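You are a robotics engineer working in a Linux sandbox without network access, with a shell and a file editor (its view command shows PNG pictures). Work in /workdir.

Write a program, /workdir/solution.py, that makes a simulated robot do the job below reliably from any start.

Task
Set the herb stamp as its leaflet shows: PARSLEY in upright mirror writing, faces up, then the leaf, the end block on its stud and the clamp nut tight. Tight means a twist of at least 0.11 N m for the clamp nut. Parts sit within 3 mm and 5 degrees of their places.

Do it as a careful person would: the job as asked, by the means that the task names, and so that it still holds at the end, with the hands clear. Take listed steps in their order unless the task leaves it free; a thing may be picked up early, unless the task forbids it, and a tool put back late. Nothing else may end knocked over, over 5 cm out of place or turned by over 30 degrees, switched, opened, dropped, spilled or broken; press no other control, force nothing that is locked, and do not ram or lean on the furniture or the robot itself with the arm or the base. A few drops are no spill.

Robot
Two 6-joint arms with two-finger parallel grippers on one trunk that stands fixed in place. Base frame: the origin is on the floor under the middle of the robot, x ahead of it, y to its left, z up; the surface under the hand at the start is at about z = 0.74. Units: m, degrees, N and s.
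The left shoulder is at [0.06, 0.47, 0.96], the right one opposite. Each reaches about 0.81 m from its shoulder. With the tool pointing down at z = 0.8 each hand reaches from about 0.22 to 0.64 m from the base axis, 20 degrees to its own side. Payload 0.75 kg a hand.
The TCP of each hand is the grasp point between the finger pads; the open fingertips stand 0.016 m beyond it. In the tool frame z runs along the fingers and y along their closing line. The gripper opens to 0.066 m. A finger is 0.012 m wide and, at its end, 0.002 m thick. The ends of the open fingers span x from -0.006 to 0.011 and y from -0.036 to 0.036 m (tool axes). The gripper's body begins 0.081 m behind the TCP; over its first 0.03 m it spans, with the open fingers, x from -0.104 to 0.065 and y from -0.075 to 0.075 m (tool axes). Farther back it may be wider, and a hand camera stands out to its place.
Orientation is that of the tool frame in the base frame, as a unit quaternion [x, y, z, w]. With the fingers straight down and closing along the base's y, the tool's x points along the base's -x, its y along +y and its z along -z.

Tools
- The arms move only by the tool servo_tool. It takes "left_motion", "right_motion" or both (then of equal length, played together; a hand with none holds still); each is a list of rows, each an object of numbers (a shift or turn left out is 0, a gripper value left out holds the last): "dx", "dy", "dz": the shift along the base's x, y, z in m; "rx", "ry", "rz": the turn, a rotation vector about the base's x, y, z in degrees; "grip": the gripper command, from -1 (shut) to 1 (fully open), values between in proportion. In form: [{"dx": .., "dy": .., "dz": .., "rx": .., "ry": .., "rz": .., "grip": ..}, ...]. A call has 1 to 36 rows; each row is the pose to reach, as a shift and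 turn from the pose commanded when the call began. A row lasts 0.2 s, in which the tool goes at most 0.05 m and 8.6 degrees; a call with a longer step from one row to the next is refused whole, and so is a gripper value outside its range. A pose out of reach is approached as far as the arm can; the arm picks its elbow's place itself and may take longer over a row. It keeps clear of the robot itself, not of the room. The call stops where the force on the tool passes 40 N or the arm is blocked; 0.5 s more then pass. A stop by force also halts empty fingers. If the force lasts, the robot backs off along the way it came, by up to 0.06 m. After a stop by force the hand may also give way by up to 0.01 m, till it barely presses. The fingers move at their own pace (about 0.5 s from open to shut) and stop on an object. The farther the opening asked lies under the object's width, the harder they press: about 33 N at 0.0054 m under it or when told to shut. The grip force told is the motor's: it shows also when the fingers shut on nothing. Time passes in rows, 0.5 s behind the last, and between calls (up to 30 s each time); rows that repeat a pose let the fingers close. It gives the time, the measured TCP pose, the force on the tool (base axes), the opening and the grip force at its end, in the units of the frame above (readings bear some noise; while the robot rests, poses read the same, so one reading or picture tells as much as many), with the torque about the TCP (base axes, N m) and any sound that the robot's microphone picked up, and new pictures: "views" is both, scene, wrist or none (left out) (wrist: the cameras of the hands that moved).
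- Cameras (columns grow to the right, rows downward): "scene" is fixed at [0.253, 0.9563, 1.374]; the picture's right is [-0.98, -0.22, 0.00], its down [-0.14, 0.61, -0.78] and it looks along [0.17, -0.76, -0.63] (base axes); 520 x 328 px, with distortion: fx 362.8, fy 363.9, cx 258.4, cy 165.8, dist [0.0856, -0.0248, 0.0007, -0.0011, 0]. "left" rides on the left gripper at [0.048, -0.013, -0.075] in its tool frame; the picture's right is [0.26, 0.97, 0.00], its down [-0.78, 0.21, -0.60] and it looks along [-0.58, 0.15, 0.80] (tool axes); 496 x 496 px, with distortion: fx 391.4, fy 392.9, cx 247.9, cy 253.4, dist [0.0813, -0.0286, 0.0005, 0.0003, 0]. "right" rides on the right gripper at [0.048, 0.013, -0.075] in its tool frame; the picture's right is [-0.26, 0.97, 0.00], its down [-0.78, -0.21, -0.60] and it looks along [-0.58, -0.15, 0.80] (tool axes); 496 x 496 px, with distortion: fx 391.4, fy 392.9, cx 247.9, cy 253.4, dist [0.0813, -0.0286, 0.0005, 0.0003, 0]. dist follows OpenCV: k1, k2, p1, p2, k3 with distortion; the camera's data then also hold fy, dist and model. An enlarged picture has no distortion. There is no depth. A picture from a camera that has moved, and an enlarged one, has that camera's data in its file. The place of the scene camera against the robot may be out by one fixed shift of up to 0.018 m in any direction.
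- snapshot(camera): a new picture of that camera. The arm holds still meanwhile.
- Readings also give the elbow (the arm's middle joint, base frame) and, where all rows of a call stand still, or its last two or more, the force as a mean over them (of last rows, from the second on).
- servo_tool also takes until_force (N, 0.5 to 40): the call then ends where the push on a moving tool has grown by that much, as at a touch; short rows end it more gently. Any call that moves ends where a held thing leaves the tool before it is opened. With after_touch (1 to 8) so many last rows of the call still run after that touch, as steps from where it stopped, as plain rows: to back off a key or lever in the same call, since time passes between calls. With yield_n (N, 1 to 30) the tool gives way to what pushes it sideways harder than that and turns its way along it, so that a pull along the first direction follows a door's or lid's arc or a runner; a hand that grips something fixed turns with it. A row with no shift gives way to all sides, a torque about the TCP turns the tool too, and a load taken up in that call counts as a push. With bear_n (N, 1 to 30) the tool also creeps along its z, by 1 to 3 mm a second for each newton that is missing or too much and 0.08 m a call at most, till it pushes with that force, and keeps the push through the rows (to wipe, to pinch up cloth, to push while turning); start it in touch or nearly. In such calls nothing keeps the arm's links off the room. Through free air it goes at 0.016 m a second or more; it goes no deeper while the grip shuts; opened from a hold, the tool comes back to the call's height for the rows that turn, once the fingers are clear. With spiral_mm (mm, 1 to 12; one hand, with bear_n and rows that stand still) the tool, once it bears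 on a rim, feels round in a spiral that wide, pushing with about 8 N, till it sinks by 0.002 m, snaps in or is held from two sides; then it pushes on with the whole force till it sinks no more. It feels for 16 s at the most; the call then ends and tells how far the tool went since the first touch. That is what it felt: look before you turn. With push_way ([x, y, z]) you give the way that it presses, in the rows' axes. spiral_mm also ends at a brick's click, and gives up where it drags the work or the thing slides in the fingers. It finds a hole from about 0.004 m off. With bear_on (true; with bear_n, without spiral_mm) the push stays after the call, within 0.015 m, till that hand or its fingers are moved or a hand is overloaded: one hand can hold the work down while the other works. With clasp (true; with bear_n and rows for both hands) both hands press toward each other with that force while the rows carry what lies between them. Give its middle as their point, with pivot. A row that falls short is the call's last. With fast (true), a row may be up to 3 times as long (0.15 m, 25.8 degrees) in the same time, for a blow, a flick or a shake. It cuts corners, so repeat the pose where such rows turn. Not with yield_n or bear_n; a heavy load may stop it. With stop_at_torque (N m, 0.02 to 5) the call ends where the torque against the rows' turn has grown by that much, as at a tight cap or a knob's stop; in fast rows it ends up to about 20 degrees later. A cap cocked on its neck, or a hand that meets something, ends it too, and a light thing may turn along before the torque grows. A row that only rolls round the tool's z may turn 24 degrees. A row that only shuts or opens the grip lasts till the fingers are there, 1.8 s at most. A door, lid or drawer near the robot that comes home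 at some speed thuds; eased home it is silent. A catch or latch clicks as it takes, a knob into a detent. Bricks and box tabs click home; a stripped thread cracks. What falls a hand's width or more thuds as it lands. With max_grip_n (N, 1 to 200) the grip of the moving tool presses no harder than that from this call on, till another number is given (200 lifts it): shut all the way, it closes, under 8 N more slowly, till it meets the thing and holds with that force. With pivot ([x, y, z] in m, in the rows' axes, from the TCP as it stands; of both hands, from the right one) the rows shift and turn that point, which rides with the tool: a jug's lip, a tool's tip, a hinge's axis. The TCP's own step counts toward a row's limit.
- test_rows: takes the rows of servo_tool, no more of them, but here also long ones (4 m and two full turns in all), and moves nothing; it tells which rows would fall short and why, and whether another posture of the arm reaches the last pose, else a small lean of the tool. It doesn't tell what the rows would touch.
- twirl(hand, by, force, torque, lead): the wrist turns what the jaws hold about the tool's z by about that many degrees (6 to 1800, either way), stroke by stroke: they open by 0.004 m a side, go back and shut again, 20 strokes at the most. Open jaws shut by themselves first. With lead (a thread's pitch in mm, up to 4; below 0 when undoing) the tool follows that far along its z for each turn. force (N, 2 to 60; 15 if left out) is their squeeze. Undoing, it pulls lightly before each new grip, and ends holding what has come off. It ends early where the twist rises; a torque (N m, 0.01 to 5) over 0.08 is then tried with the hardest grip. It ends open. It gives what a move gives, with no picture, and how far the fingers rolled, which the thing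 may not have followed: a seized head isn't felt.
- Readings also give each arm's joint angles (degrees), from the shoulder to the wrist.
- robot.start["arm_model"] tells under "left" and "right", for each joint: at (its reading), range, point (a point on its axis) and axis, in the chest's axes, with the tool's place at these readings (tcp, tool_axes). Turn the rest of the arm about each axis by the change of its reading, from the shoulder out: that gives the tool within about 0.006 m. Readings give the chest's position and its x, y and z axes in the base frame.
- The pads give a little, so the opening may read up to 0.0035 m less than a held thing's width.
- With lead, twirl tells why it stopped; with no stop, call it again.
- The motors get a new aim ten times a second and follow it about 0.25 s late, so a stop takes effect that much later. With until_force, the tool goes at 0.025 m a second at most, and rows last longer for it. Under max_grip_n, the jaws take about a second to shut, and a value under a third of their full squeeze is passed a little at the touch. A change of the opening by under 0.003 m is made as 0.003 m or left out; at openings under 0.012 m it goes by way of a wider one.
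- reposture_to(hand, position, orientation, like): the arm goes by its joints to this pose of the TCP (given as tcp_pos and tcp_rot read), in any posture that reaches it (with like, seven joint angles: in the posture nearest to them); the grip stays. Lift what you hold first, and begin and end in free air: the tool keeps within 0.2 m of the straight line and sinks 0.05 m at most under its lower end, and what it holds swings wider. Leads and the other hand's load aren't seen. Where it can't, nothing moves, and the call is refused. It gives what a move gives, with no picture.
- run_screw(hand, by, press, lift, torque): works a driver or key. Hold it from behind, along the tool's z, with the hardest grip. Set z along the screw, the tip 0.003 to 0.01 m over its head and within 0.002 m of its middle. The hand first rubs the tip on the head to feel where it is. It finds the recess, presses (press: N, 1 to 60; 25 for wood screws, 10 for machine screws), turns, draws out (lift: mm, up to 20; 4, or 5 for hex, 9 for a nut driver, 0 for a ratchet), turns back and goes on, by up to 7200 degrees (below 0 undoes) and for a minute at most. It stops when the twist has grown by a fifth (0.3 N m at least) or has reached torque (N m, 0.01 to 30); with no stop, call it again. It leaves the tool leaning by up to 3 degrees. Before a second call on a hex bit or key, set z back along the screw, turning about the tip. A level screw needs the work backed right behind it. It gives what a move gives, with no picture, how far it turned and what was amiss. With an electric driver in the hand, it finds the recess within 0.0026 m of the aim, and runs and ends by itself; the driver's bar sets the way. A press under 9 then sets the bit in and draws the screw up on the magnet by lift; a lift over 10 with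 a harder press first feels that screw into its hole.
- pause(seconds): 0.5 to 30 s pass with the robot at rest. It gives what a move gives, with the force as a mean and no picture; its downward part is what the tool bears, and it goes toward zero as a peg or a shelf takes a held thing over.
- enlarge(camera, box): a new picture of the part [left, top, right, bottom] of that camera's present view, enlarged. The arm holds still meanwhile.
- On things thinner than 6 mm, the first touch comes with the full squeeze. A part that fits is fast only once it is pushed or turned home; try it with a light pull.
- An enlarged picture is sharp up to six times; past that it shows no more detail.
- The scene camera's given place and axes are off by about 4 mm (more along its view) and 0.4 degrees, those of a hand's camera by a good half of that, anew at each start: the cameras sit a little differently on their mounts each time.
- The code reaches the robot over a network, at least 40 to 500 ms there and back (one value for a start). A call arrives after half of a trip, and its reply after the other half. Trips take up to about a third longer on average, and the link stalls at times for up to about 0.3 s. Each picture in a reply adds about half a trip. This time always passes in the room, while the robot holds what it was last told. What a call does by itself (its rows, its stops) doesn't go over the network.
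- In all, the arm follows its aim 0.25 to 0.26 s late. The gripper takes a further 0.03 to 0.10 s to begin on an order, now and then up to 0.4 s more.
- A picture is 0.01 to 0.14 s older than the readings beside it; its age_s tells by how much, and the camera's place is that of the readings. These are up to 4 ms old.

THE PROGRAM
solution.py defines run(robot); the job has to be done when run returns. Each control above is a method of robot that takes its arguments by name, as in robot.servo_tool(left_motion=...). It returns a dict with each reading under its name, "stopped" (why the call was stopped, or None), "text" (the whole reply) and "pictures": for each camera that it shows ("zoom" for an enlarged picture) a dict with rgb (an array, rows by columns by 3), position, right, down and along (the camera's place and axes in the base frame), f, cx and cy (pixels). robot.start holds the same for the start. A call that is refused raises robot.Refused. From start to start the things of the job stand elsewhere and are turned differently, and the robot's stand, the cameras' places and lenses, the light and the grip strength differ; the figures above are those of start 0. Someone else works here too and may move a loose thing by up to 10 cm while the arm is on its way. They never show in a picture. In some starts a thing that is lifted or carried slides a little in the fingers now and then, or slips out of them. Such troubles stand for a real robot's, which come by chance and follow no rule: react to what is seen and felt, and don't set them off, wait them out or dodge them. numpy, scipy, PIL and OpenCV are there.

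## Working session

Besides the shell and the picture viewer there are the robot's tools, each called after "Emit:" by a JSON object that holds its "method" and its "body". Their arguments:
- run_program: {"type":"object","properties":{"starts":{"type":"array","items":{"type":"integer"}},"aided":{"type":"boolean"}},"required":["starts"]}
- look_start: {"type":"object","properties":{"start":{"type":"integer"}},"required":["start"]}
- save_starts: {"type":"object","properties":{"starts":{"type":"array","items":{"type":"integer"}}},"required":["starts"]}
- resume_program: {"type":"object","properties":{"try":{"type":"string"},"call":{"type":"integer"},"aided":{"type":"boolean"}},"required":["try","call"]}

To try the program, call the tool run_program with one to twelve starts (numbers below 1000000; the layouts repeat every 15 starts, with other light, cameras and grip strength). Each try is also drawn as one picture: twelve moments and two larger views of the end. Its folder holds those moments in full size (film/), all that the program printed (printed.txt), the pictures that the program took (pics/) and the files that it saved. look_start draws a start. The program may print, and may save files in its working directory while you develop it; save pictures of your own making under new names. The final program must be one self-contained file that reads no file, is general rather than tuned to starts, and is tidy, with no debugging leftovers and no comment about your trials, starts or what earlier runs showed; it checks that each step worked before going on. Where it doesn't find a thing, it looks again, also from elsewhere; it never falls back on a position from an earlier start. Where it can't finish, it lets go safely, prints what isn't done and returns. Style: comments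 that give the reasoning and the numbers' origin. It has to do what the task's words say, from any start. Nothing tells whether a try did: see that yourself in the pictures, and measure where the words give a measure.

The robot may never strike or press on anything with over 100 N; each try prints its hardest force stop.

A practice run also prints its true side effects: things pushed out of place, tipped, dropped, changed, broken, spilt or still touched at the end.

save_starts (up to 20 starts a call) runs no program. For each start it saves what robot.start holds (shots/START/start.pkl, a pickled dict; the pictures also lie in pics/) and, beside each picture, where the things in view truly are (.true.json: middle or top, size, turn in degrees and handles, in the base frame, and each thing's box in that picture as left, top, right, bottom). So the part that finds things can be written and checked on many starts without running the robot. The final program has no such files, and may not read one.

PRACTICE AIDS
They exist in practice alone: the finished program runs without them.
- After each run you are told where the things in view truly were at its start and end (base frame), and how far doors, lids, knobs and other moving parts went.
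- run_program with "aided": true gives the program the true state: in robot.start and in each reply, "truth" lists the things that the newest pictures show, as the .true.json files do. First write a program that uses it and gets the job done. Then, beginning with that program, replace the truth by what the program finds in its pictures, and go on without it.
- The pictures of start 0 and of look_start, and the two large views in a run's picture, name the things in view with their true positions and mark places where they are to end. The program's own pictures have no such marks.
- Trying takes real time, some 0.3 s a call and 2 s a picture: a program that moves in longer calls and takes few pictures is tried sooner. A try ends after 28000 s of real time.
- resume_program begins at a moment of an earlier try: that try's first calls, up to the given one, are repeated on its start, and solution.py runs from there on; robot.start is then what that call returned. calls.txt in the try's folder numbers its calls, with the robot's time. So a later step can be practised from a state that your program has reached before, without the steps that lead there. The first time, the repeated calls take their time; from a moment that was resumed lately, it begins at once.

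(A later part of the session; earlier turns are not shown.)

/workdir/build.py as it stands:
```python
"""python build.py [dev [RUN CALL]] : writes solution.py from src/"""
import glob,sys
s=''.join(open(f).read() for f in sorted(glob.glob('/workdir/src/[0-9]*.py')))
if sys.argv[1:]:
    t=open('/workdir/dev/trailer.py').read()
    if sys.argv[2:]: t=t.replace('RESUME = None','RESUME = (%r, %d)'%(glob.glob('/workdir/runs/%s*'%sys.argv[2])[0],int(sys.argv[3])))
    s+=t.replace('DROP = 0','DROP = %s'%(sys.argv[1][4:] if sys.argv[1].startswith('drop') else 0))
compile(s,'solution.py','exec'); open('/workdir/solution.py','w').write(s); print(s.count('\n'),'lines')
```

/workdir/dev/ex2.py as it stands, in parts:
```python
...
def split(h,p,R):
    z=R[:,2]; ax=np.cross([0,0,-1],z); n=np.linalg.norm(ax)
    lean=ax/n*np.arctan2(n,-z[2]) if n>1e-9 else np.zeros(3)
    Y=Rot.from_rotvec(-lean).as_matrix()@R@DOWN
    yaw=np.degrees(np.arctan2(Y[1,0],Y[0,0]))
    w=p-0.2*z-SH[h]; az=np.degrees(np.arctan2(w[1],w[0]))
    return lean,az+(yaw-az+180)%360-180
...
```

Emit:
{"method": "run_program", "body": {"starts": [501,502,503,504,505,506,507,508,509,510], "aided": false}}

```text
start 501: the program ran to its end; ended at 1125 s after 425 calls; force stops 0; side effects: none; picture: runs/063_start501/film.png
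truly, at the start (base frame, m): stamp holder middle [0.358, -0.041, 0.758], turned 176.0 degrees; letter e block middle [0.651, 0.271, 0.755], turned -145.0 degrees; letter s block middle [0.495, 0.067, 0.755], turned 135.0 degrees; letter a block middle [0.348, 0.146, 0.755], turned 154.0 degrees; letter p block middle [0.442, 0.151, 0.755], turned 99.0 degrees; leaf block middle [0.486, 0.461, 0.755], turned 50.0 degrees; letter r block middle [0.402, 0.059, 0.755], turned -55.0 degrees; letter l block middle [0.343, 0.079, 0.755], turned -132.0 degrees; end block middle [0.536, -0.023, 0.748], turned 13.0 degrees; clamp nut middle [0.559, 0.047, 0.746], turned -42.0 degrees; letter f block middle [0.487, 0.363, 0.763], turned -90.0 degrees; letter t block middle [0.539, 0.279, 0.763], turned -90.0 degrees; letter board middle [0.539, 0.3, 0.746], turned -90.0 degrees; letter b block middle [0.591, 0.321, 0.763], turned -90.0 degrees; letter v block middle [0.591, 0.237, 0.763], turned -90.0 degrees; thumb nut middle [0.514, -0.26, 0.747], turned -90.0 degrees
truly, at the end (base frame, m): stamp holder middle [0.371, 0.037, 0.758], turned -147.0 degrees; letter e block middle [0.371, 0.038, 0.763], turned -147.0 degrees; letter s block middle [0.343, 0.019, 0.763], turned -147.0 degrees; letter a block middle [0.314, 0.001, 0.763], turned -147.0 degrees; letter p block middle [0.3, -0.009, 0.763], turned -147.0 degrees; leaf block middle [0.4, 0.056, 0.763], turned -147.0 degrees; letter y block middle [0.385, 0.047, 0.763], turned -147.0 degrees; letter r block middle [0.329, 0.01, 0.763], turned -147.0 degrees; letter l block middle [0.357, 0.028, 0.763], turned -147.0 degrees; end block middle [0.43, 0.076, 0.756], turned -147.0 degrees; clamp nut middle [0.44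, 0.083, 0.77], turned 157.0 degrees; ribbon die middle [0.449, -0.56, 0.747], turned -90.0 degrees; clover die middle [0.459, -0.64, 0.747], turned -90.0 degrees; square die middle [0.464, -0.72, 0.747], turned -90.0 degrees; piston middle [0.541, -0.605, 0.753], turned -90.0 degrees; letter f block middle [0.487, 0.363, 0.763], turned -90.0 degrees
The stamp is set, and the clamp nut took a twist of 0.23 N m.

start 502: the program ran to its end; ended at 1167 s after 415 calls; force stops 0; side effects: none; picture: runs/063_start502/film.png
truly, at the start (base frame, m): stamp holder middle [0.564, -0.29, 0.758], turned 82.0 degrees; letter e block middle [0.331, -0.143, 0.755], turned 56.0 degrees; letter s block middle [0.471, 0.164, 0.751], turned 70.0 degrees; letter a block middle [0.523, -0.143, 0.755], turned -93.0 degrees; letter p block middle [0.579, -0.133, 0.755], turned 1.0 degrees; leaf block middle [0.651, 0.208, 0.755], turned 134.0 degrees; letter y block middle [0.38, -0.125, 0.755], turned -43.0 degrees; letter r block middle [0.473, -0.216, 0.755], turned -145.0 degrees; letter l block middle [0.449, -0.077, 0.755], turned -6.0 degrees; end block middle [0.429, -0.374, 0.748], turned 29.0 degrees; clamp nut middle [0.436, -0.308, 0.746], turned 119.0 degrees; thumb nut middle [0.444, -0.52, 0.747], turned -90.0 degrees; thumb nut middle [0.514, -0.51, 0.747], turned -90.0 degrees; letter f block middle [0.487, 0.113, 0.763], turned -90.0 degrees; press screw middle [0.619, -0.51, 0.776], turned -90.0 degrees; letter t block middle [0.539, 0.029, 0.763], turned -90.0 degrees
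truly, at the end (base frame, m): leaf block middle [0.535, -0.325, 0.763], turned 93.0 degrees; bridge bar middle [0.439, -0.655, 0.746], turned -87.0 degrees; thumb nut middle [0.444, -0.52, 0.747], turned -90.0 degrees; thumb nut middle [0.514, -0.51, 0.747], turned -90.0 degrees; ribbon die middle [0.449, -0.81, 0.747], turned -90.0 degrees; press screw middle [0.619, -0.51, 0.776], turned -90.0 degrees; clover die middle [0.459, -0.89, 0.747], turned -90.0 degrees; screw holder middle [0.619, -0.51, 0.757], turned -90.0 degrees; piston middle [0.541, -0.855, 0.753], turned -90.0 degrees
Looking for the S
The stamp is set, and the clamp nut took a twist of 0.26 N m.

start 503: the program ran to its end; ended at 994 s after 398 calls; force stops 0; side effects: none; picture: runs/063_start503/film.png
truly, at the start (base frame, m): stamp holder middle [0.327, -0.011, 0.758], turned 83.0 degrees; letter e block middle [0.471, 0.503, 0.755], turned 5.0 degrees; letter s block middle [0.47, 0.116, 0.755], turned -27.0 degrees; letter a block middle [0.532, 0.475, 0.755], turned -34.0 degrees; letter p block middle [0.56, 0.181, 0.755], turned -139.0 degrees; leaf block middle [0.712, 0.416, 0.755], turned 39.0 degrees; letter y block middle [0.506, 0.198, 0.755], turned 45.0 degrees; letter r block middle [0.309, 0.264, 0.755], turned -154.0 degrees; letter l block middle [0.38, 0.167, 0.755], turned 44.0 degrees; end block middle [0.495, -0.078, 0.748], turned -115.0 degrees; clamp nut middle [0.437, 0.023, 0.746], turned -15.0 degrees; letter t block middle [0.539, 0.329, 0.763], turned -90.0 degrees; letter f block middle [0.487, 0.413, 0.763], turned -90.0 degrees; letter board middle [0.539, 0.35, 0.746], turned -90.0 degrees; letter v block middle [0.591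, 0.287, 0.763], turned -90.0 degrees; letter b block middle [0.591, 0.371, 0.763], turned -90.0 degrees
truly, at the end (base frame, m): stamp holder middle [0.339, 0.022, 0.758], turned 34.0 degrees; letter e block middle [0.339, 0.021, 0.763], turned 34.0 degrees; letter s block middle [0.367, 0.04, 0.763], turned 34.0 degrees; letter a block middle [0.395, 0.059, 0.763], turned 34.0 degrees; letter p block middle [0.409, 0.069, 0.763], turned 34.0 degrees; leaf block middle [0.31, 0.003, 0.763], turned 34.0 degrees; letter y block middle [0.325, 0.012, 0.763], turned 34.0 degrees; letter r block middle [0.381, 0.05, 0.763], turned 34.0 degrees; letter l block middle [0.353, 0.031, 0.763], turned 34.0 degrees; end block middle [0.28, -0.017, 0.756], turned 33.0 degrees; clamp nut middle [0.27, -0.024, 0.77], turned -113.0 degrees; clover die middle [0.459, -0.59, 0.747], turned -90.0 degrees; square die middle [0.464, -0.67, 0.747], turned -90.0 degrees; piston middle [0.541, -0.555, 0.753], turned -90.0 degrees; letter f block middle [0.487, 0.413, 0.763], turned -90.0 degrees; clay slug middle [0.629, -0.615, 0.767], turned -90.0 degrees
The stamp is set, and the clamp nut took a twist of 0.19 N m.

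start 504: the program ran to its end; ended at 1203 s after 494 calls; force stops 0; side effects: none; picture: runs/063_start504/film.png
truly, at the start (base frame, m): stamp holder middle [0.379, -0.039, 0.758], turned 149.0 degrees; letter e block middle [0.616, 0.005, 0.755], turned -88.0 degrees; letter s block middle [0.541, 0.328, 0.755], turned 13.0 degrees; letter a block middle [0.656, 0.106, 0.755], turned 19.0 degrees; letter p block middle [0.686, 0.226, 0.755], turned -81.0 degrees; leaf block middle [0.532, -0.178, 0.755], turned 130.0 degrees; letter y block middle [0.682, 0.294, 0.755], turned -134.0 degrees; letter r block middle [0.349, 0.059, 0.755], turned -47.0 degrees; letter l block middle [0.297, 0.11, 0.755], turned -109.0 degrees; end block middle [0.538, -0.073, 0.748], turned -168.0 degrees; clamp nut middle [0.499, -0.289, 0.746], turned 117.0 degrees; letter f block middle [0.487, 0.213, 0.763], turned -90.0 degrees; letter t block middle [0.539, 0.129, 0.763], turned -90.0 degrees; letter board middle [0.539, 0.15, 0.746], turned -90.0 degrees; letter b block middle [0.591, 0.171, 0.763], turned -90.0 degrees; letter v block middle [0.591, 0.087, 0.763], turned -90.0 degrees
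truly, at the end (base frame, m): stamp holder middle [0.377, -0.042, 0.758], turned 147.0 degrees; letter e block middle [0.377, -0.043, 0.763], turned 147.0 degrees; letter s block middle [0.349, -0.024, 0.763], turned 147.0 degrees; letter a block middle [0.32, -0.005, 0.763], turned 147.0 degrees; letter p block middle [0.306, 0.004, 0.763], turned 147.0 degrees; leaf block middle [0.406, -0.061, 0.763], turned 147.0 degrees; letter y block middle [0.392, -0.052, 0.763], turned 147.0 degrees; letter r block middle [0.334, -0.015, 0.763], turned 147.0 degrees; letter l block middle [0.363, -0.033, 0.763], turned 147.0 degrees; end block middle [0.436, -0.08, 0.756], turned 147.0 degrees; clamp nut middle [0.446, -0.087, 0.77], turned -111.0 degrees; bridge bar middle [0.439, -0.555, 0.746], turned -87.0 degrees; ribbon die middle [0.449, -0.71, 0.747], turned -90.0 degrees; thumb nut middle [0.444, -0.42, 0.747], turned -90.0 degrees; clover die middle [0.459, -0.79, 0.747], turned -90.0 degrees; piston middle [0.541, -0.755, 0.753], turned -90.0 degrees
Trouble: the P is not in its place
The stamp is set, and the clamp nut took a twist of 0.21 N m.

start 505: the program ran to its end; ended at 1383 s after 503 calls; force stops 0; side effects: none; picture: runs/063_start505/film.png
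truly, at the start (base frame, m): stamp holder middle [0.488, -0.074, 0.758], turned -111.0 degrees; letter e block middle [0.583, 0.059, 0.755], turned -146.0 degrees; letter s block middle [0.684, 0.329, 0.755], turned 134.0 degrees; letter a block middle [0.455, 0.059, 0.755], turned -130.0 degrees; letter p block middle [0.51, 0.098, 0.755], turned 87.0 degrees; leaf block middle [0.62, 0.437, 0.755], turned 81.0 degrees; letter y block middle [0.344, 0.015, 0.755], turned -140.0 degrees; letter r block middle [0.657, 0.24, 0.755], turned -44.0 degrees; letter l block middle [0.656, 0.188, 0.751], turned -85.0 degrees; end block middle [0.348, 0.27, 0.748], turned -163.0 degrees; clamp nut middle [0.396, 0.079, 0.746], turned -176.0 degrees; letter f block middle [0.487, 0.313, 0.763], turned -90.0 degrees; letter t block middle [0.539, 0.229, 0.763], turned -90.0 degrees; letter board middle [0.539, 0.25, 0.746], turned -90.0 degrees; letter v block middle [0.591, 0.187, 0.763], turned -90.0 degrees; letter b block middle [0.591, 0.271, 0.763], turned -90.0 degrees
truly, at the end (base frame, m): stamp holder middle [0.372, 0.031, 0.758], turned -147.0 degrees; letter e block middle [0.373, 0.031, 0.763], turned -147.0 degrees; letter s block middle [0.344, 0.012, 0.763], turned -147.0 degrees; letter a block middle [0.316, -0.007, 0.763], turned -147.0 degrees; letter p block middle [0.302, -0.016, 0.763], turned -147.0 degrees; leaf block middle [0.402, 0.05, 0.763], turned -146.0 degrees; letter y block middle [0.388, 0.04, 0.763], turned -147.0 degrees; letter r block middle [0.33, 0.003, 0.763], turned -147.0 degrees; letter l block middle [0.359, 0.021, 0.763], turned -147.0 degrees; end block middle [0.431, 0.069, 0.756], turned -146.0 degrees; clamp nut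 middle [0.441, 0.076, 0.77], turned 23.0 degrees; ribbon die middle [0.449, -0.61, 0.747], turned -90.0 degrees; clover die middle [0.459, -0.69, 0.747], turned -90.0 degrees; bridge bar middle [0.439, -0.455, 0.746], turned -87.0 degrees; square die middle [0.464, -0.77, 0.747], turned -90.0 degrees; piston middle [0.541, -0.655, 0.753], turned -90.0 degrees
Looking for the L
Looking for the L
Trouble: the leaf lies otherwise than it seemed to
The stamp is set, and the clamp nut took a twist of 0.26 N m.

start 506: the program ran to its end; ended at 1264 s after 488 calls; force stops 0; side effects: none; picture: runs/063_start506/film.png
truly, at the start (base frame, m): stamp holder middle [0.517, 0.083, 0.758], turned 9.0 degrees; letter e block middle [0.465, 0.446, 0.755], turned 178.0 degrees; letter s block middle [0.367, 0.085, 0.755], turned -170.0 degrees; letter a block middle [0.768, 0.329, 0.755], turned -155.0 degrees; letter p block middle [0.37, 0.192, 0.755], turned -2.0 degrees; leaf block middle [0.405, 0.243, 0.755], turned 146.0 degrees; letter y block middle [0.638, 0.162, 0.755], turned 153.0 degrees; letter r block middle [0.685, 0.176, 0.755], turned 121.0 degrees; letter l block middle [0.452, 0.328, 0.755], turned 66.0 degrees; end block middle [0.432, -0.015, 0.748], turned 52.0 degrees; clamp nut middle [0.608, -0.041, 0.746], turned -44.0 degrees; letter f block middle [0.537, 0.363, 0.763], turned -90.0 degrees; letter t block middle [0.589, 0.279, 0.763], turned -90.0 degrees; letter board middle [0.589, 0.3, 0.746], turned -90.0 degrees; thumb nut middle [0.494, -0.27, 0.747], turned -90.0 degrees; letter b block middle [0.641, 0.321, 0.763], turned -90.0 degrees
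truly, at the end (base frame, m): stamp holder middle [0.45, 0.154, 0.758], turned 66.0 degrees; letter e block middle [0.45, 0.154, 0.763], turned 66.0 degrees; letter s block middle [0.464, 0.185, 0.763], turned 66.0 degrees; letter a block middle [0.478, 0.216, 0.763], turned 66.0 degrees; letter p block middle [0.485, 0.231, 0.763], turned 66.0 degrees; leaf block middle [0.436, 0.123, 0.763], turned 66.0 degrees; letter y block middle [0.443, 0.138, 0.763], turned 66.0 degrees; letter r block middle [0.471, 0.2, 0.763], turned 66.0 degrees; letter l block middle [0.457, 0.169, 0.763], turned 66.0 degrees; end block middle [0.422, 0.089, 0.756], turned 66.0 degrees; clamp nut middle [0.417, 0.078, 0.77], turned -3.0 degrees; ribbon die middle [0.499, -0.56, 0.747], turned -90.0 degrees; clover die middle [0.509, -0.64, 0.747], turned -90.0 degrees; square die middle [0.514, -0.72, 0.747], turned -90.0 degrees; bridge bar middle [0.489, -0.405, 0.746], turned -87.0 degrees; piston middle [0.591, -0.605, 0.753], turned -90.0 degrees
Trouble: the Y is not where it was
Looking for the Y
Trouble: stopped in row 4 (left hand): the held thing left the tool; the commanded pose is now the measured one
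Looking for the Y
Looking for the Y
The stamp is set, and the clamp nut took a twist of 0.24 N m.

start 507: the program ran to its end; ended at 1373 s after 501 calls; force stops 0; side effects: none; picture: runs/063_start507/film.png
truly, at the start (base frame, m): stamp holder middle [0.545, -0.031, 0.758], turned -92.0 degrees; letter e block middle [0.662, 0.234, 0.755], turned 157.0 degrees; letter s block middle [0.454, 0.025, 0.755], turned 63.0 degrees; letter a block middle [0.455, -0.022, 0.755], turned -20.0 degrees; letter p block middle [0.341, 0.15, 0.755], turned -166.0 degrees; leaf block middle [0.323, 0.034, 0.755], turned 169.0 degrees; letter y block middle [0.606, 0.086, 0.755], turned 65.0 degrees; letter r block middle [0.509, 0.433, 0.755], turned -37.0 degrees; letter l block middle [0.546, 0.135, 0.755], turned -133.0 degrees; end block middle [0.325, -0.056, 0.748], turned 37.0 degrees; clamp nut middle [0.485, 0.109, 0.746], turned -81.0 degrees; letter f block middle [0.487, 0.313, 0.763], turned -90.0 degrees; letter t block middle [0.539, 0.229, 0.763], turned -90.0 degrees; letter board middle [0.539, 0.25, 0.746], turned -90.0 degrees; letter v block middle [0.591, 0.187, 0.763], turned -90.0 degrees; letter b block middle [0.591, 0.271, 0.763], turned -90.0 degrees
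truly, at the end (base frame, m): stamp holder middle [0.441, -0.192, 0.758], turned -88.0 degrees; letter e block middle [0.441, -0.191, 0.763], turned -88.0 degrees; letter s block middle [0.442, -0.225, 0.763], turned -88.0 degrees; letter a block middle [0.443, -0.259, 0.763], turned -88.0 degrees; letter p block middle [0.444, -0.276, 0.763], turned -88.0 degrees; leaf block middle [0.44, -0.157, 0.763], turned -88.0 degrees; letter y block middle [0.44, -0.174, 0.763], turned -88.0 degrees; letter r block middle [0.443, -0.242, 0.763], turned -88.0 degrees; letter l block middle [0.441, -0.208, 0.763], turned -88.0 degrees; end block middle [0.439, -0.121, 0.756], turned -88.0 degrees; clamp nut middle [0.439, -0.109, 0.77], turned -179.0 degrees; ribbon die middle [0.449, -0.61, 0.747], turned -90.0 degrees; clover die middle [0.459, -0.69, 0.747], turned -90.0 degrees; bridge bar middle [0.439, -0.455, 0.746], turned -87.0 degrees; square die middle [0.464, -0.77, 0.747], turned -90.0 degrees; piston middle [0.541, -0.655, 0.753], turned -90.0 degrees
The stamp is set, and the clamp nut took a twist of 0.19 N m.

start 508: the program ran to its end; ended at 1050 s after 447 calls; force stops 0; side effects: none; picture: runs/063_start508/film.png
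truly, at the start (base frame, m): stamp holder middle [0.496, -0.101, 0.758], turned -26.0 degrees; letter e block middle [0.784, 0.43, 0.755], turned -92.0 degrees; letter s block middle [0.553, 0.041, 0.755], turned -45.0 degrees; letter a block middle [0.784, 0.367, 0.755], turned 99.0 degrees; letter p block middle [0.65, 0.107, 0.755], turned 170.0 degrees; leaf block middle [0.461, 0.216, 0.755], turned 66.0 degrees; letter y block middle [0.508, 0.238, 0.755], turned -39.0 degrees; letter r block middle [0.656, 0.429, 0.755], turned -40.0 degrees; letter l block middle [0.453, 0.283, 0.755], turned 162.0 degrees; end block middle [0.604, 0.162, 0.748], turned 34.0 degrees; clamp nut middle [0.492, 0.109, 0.746], turned -133.0 degrees; thumb nut middle [0.544, -0.27, 0.747], turned -90.0 degrees; thumb nut middle [0.614, -0.26, 0.747], turned -90.0 degrees; bridge bar middle [0.539, -0.405, 0.746], turned -87.0 degrees
truly, at the end (base frame, m): stamp holder middle [0.383, 0.033, 0.758], turned 31.0 degrees; letter e block middle [0.382, 0.032, 0.763], turned 31.0 degrees; letter s block middle [0.412, 0.05, 0.763], turned 31.0 degrees; letter a block middle [0.441, 0.068, 0.763], turned 31.0 degrees; letter p block middle [0.455, 0.076, 0.763], turned 31.0 degrees; leaf block middle [0.353, 0.014, 0.763], turned 31.0 degrees; letter y block middle [0.368, 0.023, 0.763], turned 31.0 degrees; letter r block middle [0.426, 0.059, 0.763], turned 31.0 degrees; letter l block middle [0.397, 0.041, 0.763], turned 31.0 degrees; end block middle [0.322, -0.004, 0.756], turned 31.0 degrees; clamp nut middle [0.312, -0.011, 0.77], turned 123.0 degrees; ribbon die middle [0.549, -0.56, 0.747], turned -90.0 degrees; clover die middle [0.559, -0.64, 0.747], turned -90.0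 degrees; square die middle [0.564, -0.72, 0.747], turned -90.0 degrees; bridge bar middle [0.539, -0.405, 0.746], turned -87.0 degrees; piston middle [0.641, -0.605, 0.753], turned -90.0 degrees
The stamp is set, and the clamp nut took a twist of 0.21 N m.

start 509: the program ran to its end; ended at 1052 s after 392 calls; force stops 0; side effects: none; picture: runs/063_start509/film.png
truly, at the start (base frame, m): stamp holder middle [0.385, 0.156, 0.758], turned 12.0 degrees; letter e block middle [0.388, 0.281, 0.755], turned -21.0 degrees; letter s block middle [0.356, 0.364, 0.755], turned -32.0 degrees; letter a block middle [0.67, 0.465, 0.755], turned 136.0 degrees; letter p block middle [0.632, 0.219, 0.755], turned 3.0 degrees; leaf block middle [0.402, 0.0, 0.755], turned -46.0 degrees; letter y block middle [0.598, 0.116, 0.755], turned -146.0 degrees; letter r block middle [0.295, 0.294, 0.755], turned -87.0 degrees; letter l block middle [0.558, 0.041, 0.755], turned 83.0 degrees; end block middle [0.464, 0.036, 0.748], turned 72.0 degrees; clamp nut middle [0.437, -0.075, 0.746], turned 36.0 degrees; letter f block middle [0.487, 0.413, 0.763], turned -90.0 degrees; letter t block middle [0.539, 0.329, 0.763], turned -90.0 degrees; letter board middle [0.539, 0.35, 0.746], turned -90.0 degrees; letter b block middle [0.591, 0.371, 0.763], turned -90.0 degrees; letter v block middle [0.591, 0.287, 0.763], turned -90.0 degrees
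truly, at the end (base frame, m): stamp holder middle [0.385, 0.155, 0.758], turned 12.0 degrees; letter e block middle [0.384, 0.154, 0.763], turned 12.0 degrees; letter s block middle [0.417, 0.162, 0.763], turned 12.0 degrees; letter a block middle [0.451, 0.169, 0.763], turned 12.0 degrees; letter p block middle [0.467, 0.173, 0.763], turned 12.0 degrees; leaf block middle [0.351, 0.148, 0.763], turned 12.0 degrees; letter y block middle [0.368, 0.151, 0.763], turned 12.0 degrees; letter r block middle [0.434, 0.166, 0.763], turned 12.0 degrees; letter l block middle [0.401, 0.158, 0.763], turned 12.0 degrees; end block middle [0.315, 0.14, 0.756], turned 12.0 degrees; clamp nut middle [0.304, 0.137, 0.77], turned 36.0 degrees; clover die middle [0.459, -0.59, 0.747], turned -90.0 degrees; square die middle [0.464, -0.67, 0.747], turned -90.0 degrees; letter f block middle [0.487, 0.413, 0.763], turned -90.0 degrees; piston middle [0.541, -0.555, 0.753], turned -90.0 degrees; bridge bar middle [0.439, -0.355, 0.746], turned -87.0 degrees
The stamp is set, and the clamp nut took a twist of 0.19 N m.

start 510: the program ran to its end; ended at 1027 s after 420 calls; force stops 0; side effects: none; picture: runs/063_start510/film.png
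truly, at the start (base frame, m): stamp holder middle [0.312, 0.169, 0.758], turned -68.0 degrees; letter e block middle [0.596, 0.322, 0.755], turned 114.0 degrees; letter s block middle [0.563, 0.14, 0.755], turned 133.0 degrees; letter a block middle [0.551, 0.321, 0.755], turned -51.0 degrees; letter p block middle [0.635, 0.216, 0.762], turned -150.0 degrees; leaf block middle [0.503, 0.617, 0.755], turned -22.0 degrees; letter y block middle [0.432, 0.089, 0.755], turned 146.0 degrees; letter r block middle [0.489, 0.276, 0.755], turned 113.0 degrees; letter l block middle [0.538, 0.21, 0.755], turned -138.0 degrees; end block middle [0.481, 0.178, 0.748], turned 108.0 degrees; clamp nut middle [0.496, -0.024, 0.746], turned -22.0 degrees; letter t block middle [0.539, 0.429, 0.763], turned -90.0 degrees; letter v block middle [0.591, 0.387, 0.763], turned -90.0 degrees; letter f block middle [0.487, 0.513, 0.763], turned -90.0 degrees; letter board middle [0.539, 0.45, 0.746], turned -90.0 degrees; thumb nut middle [0.444, -0.12, 0.747], turned -90.0 degrees
truly, at the end (base frame, m): stamp holder middle [0.313, 0.169, 0.758], turned -68.0 degrees; letter e block middle [0.313, 0.169, 0.763], turned -68.0 degrees; letter s block middle [0.325, 0.138, 0.763], turned -68.0 degrees; letter a block middle [0.338, 0.106, 0.763], turned -68.0 degrees; letter p block middle [0.345, 0.09, 0.763], turned -68.0 degrees; leaf block middle [0.3, 0.201, 0.763], turned -68.0 degrees; letter y block middle [0.306, 0.185, 0.763], turned -68.0 degrees; letter r block middle [0.332, 0.122, 0.763], turned -68.0 degrees; letter l block middle [0.319, 0.153, 0.763], turned -68.0 degrees; end block middle [0.286, 0.235, 0.756], turned -69.0 degrees; clamp nut middle [0.282,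 0.246, 0.77], turned -99.0 degrees; square die middle [0.464, -0.57, 0.747], turned -90.0 degrees; letter f block middle [0.487, 0.513, 0.763], turned -90.0 degrees; clover die middle [0.459, -0.49, 0.747], turned -90.0 degrees; letter t block middle [0.539, 0.429, 0.763], turned -90.0 degrees; letter board middle [0.539, 0.45, 0.746], turned -90.0 degrees
Trouble: the leaf lies otherwise than it seemed to
Trouble: the holder is not where it was
Looking for the holder
The stamp is set, and the clamp nut took a twist of 0.22 N m.
```

```bash
cd /workdir && cp solution.py snap/solution_063.py && rm -rf snap/src_063 && cp -r src snap/src_063; ls runs/063_start502 runs/063_start502/film; ls runs/063_start502/pics | tail -5
```

```text
runs/063_start502:
calls.txt
film
film.png
pics
printed.txt
solution.py

runs/063_start502/film:
00_0s.png
01_37s.png
02_69s.png
03_101s.png
04_200s.png
05_290s.png
06_368s.png
07_508s.png
08_697s.png
09_914s.png
10_1018s.png
11_1167s.png
442_right.png
451_right.json
451_right.png
466_right.json
466_right.png
```

View /workdir/runs/063_start502/film.png

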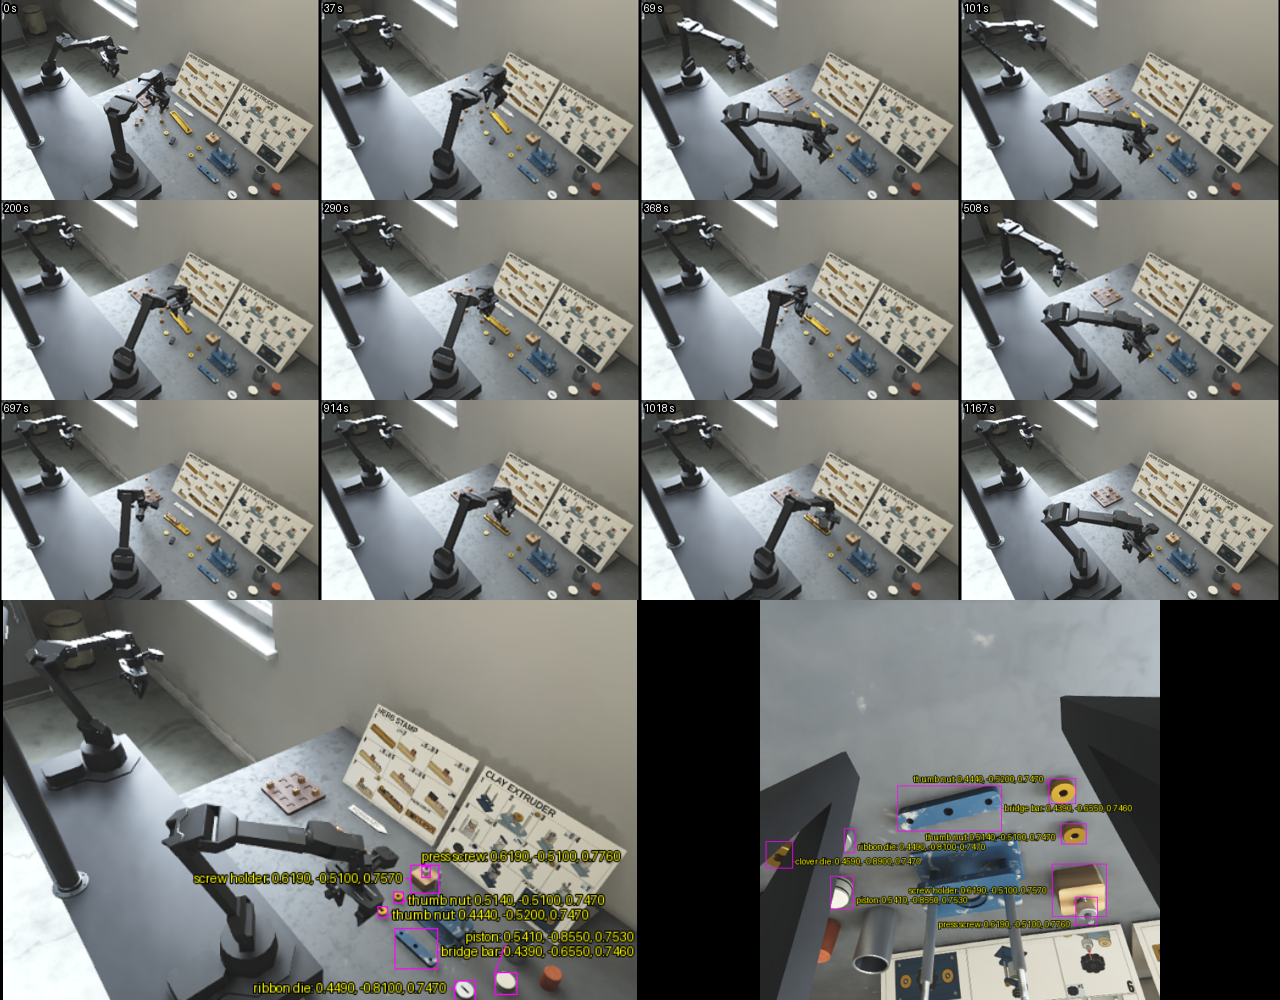

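```bash
cd /workdir && ls runs/063_start502/pics | sort -n | tail -4; tail -5 runs/063_start502/calls.txt | cut -c1-140; python - <<'E'
import cv2,glob
f=sorted(glob.glob('/workdir/runs/063_start502/pics/*_right.png'),key=lambda s:int(s.split('/')[-1].split('_')[0]))[-1]
im=cv2.imread(f)[::-1,::-1]; cv2.imwrite('/workdir/tmp/m.png',cv2.resize(im,None,fx=2,fy=2,interpolation=cv2.INTER_CUBIC))
E
```

```text
451_right.json
451_right.png
466_right.json
466_right.png
411 1154.6 s servo_tool
412 1155.8 s servo_tool
413 1157.0 s servo_tool
414 1163.3 s servo_tool
415 1166.5 s servo_tool
```

View /workdir/tmp/m.png

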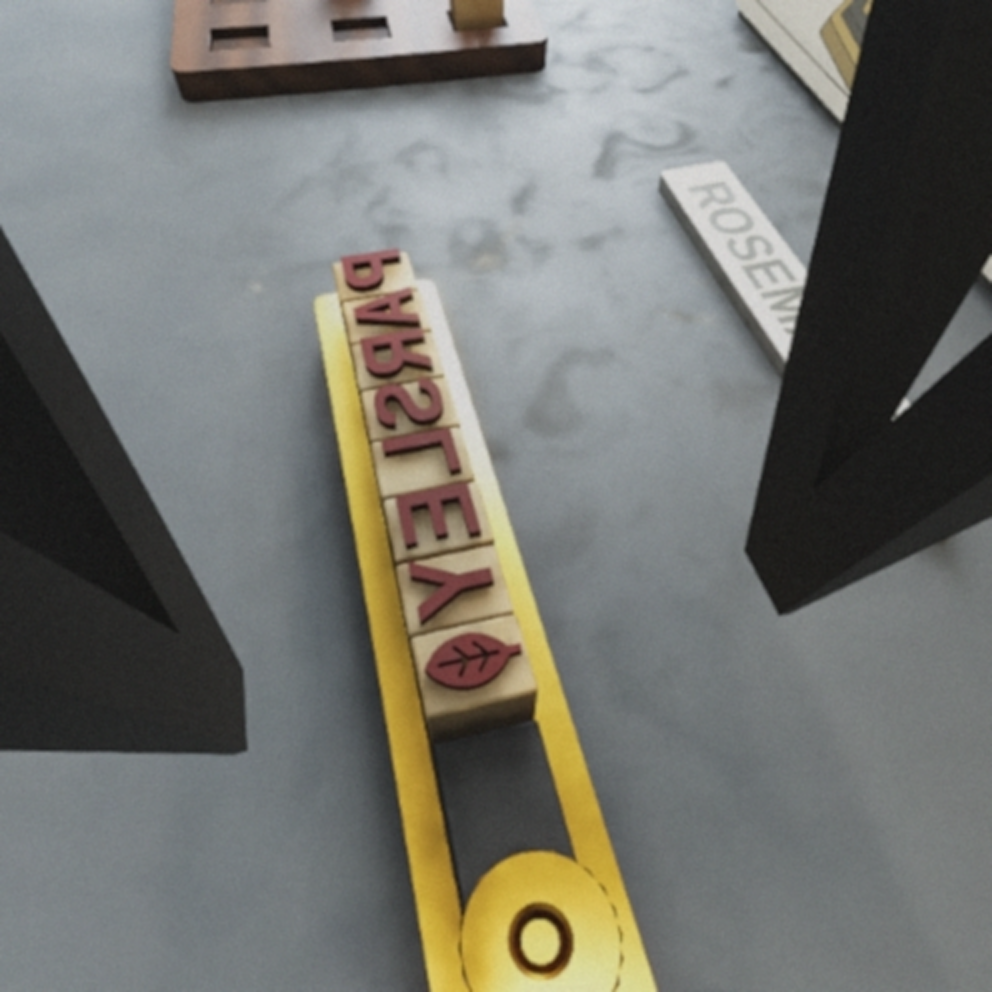

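```bash
cd /workdir && python build.py dev && df -h /workdir | tail -1 && du -sh runs tmp
```

```text
2668 lines
/dev/vda        252G   32G   50G  39% /
29G	runs
1.1G	tmp
```

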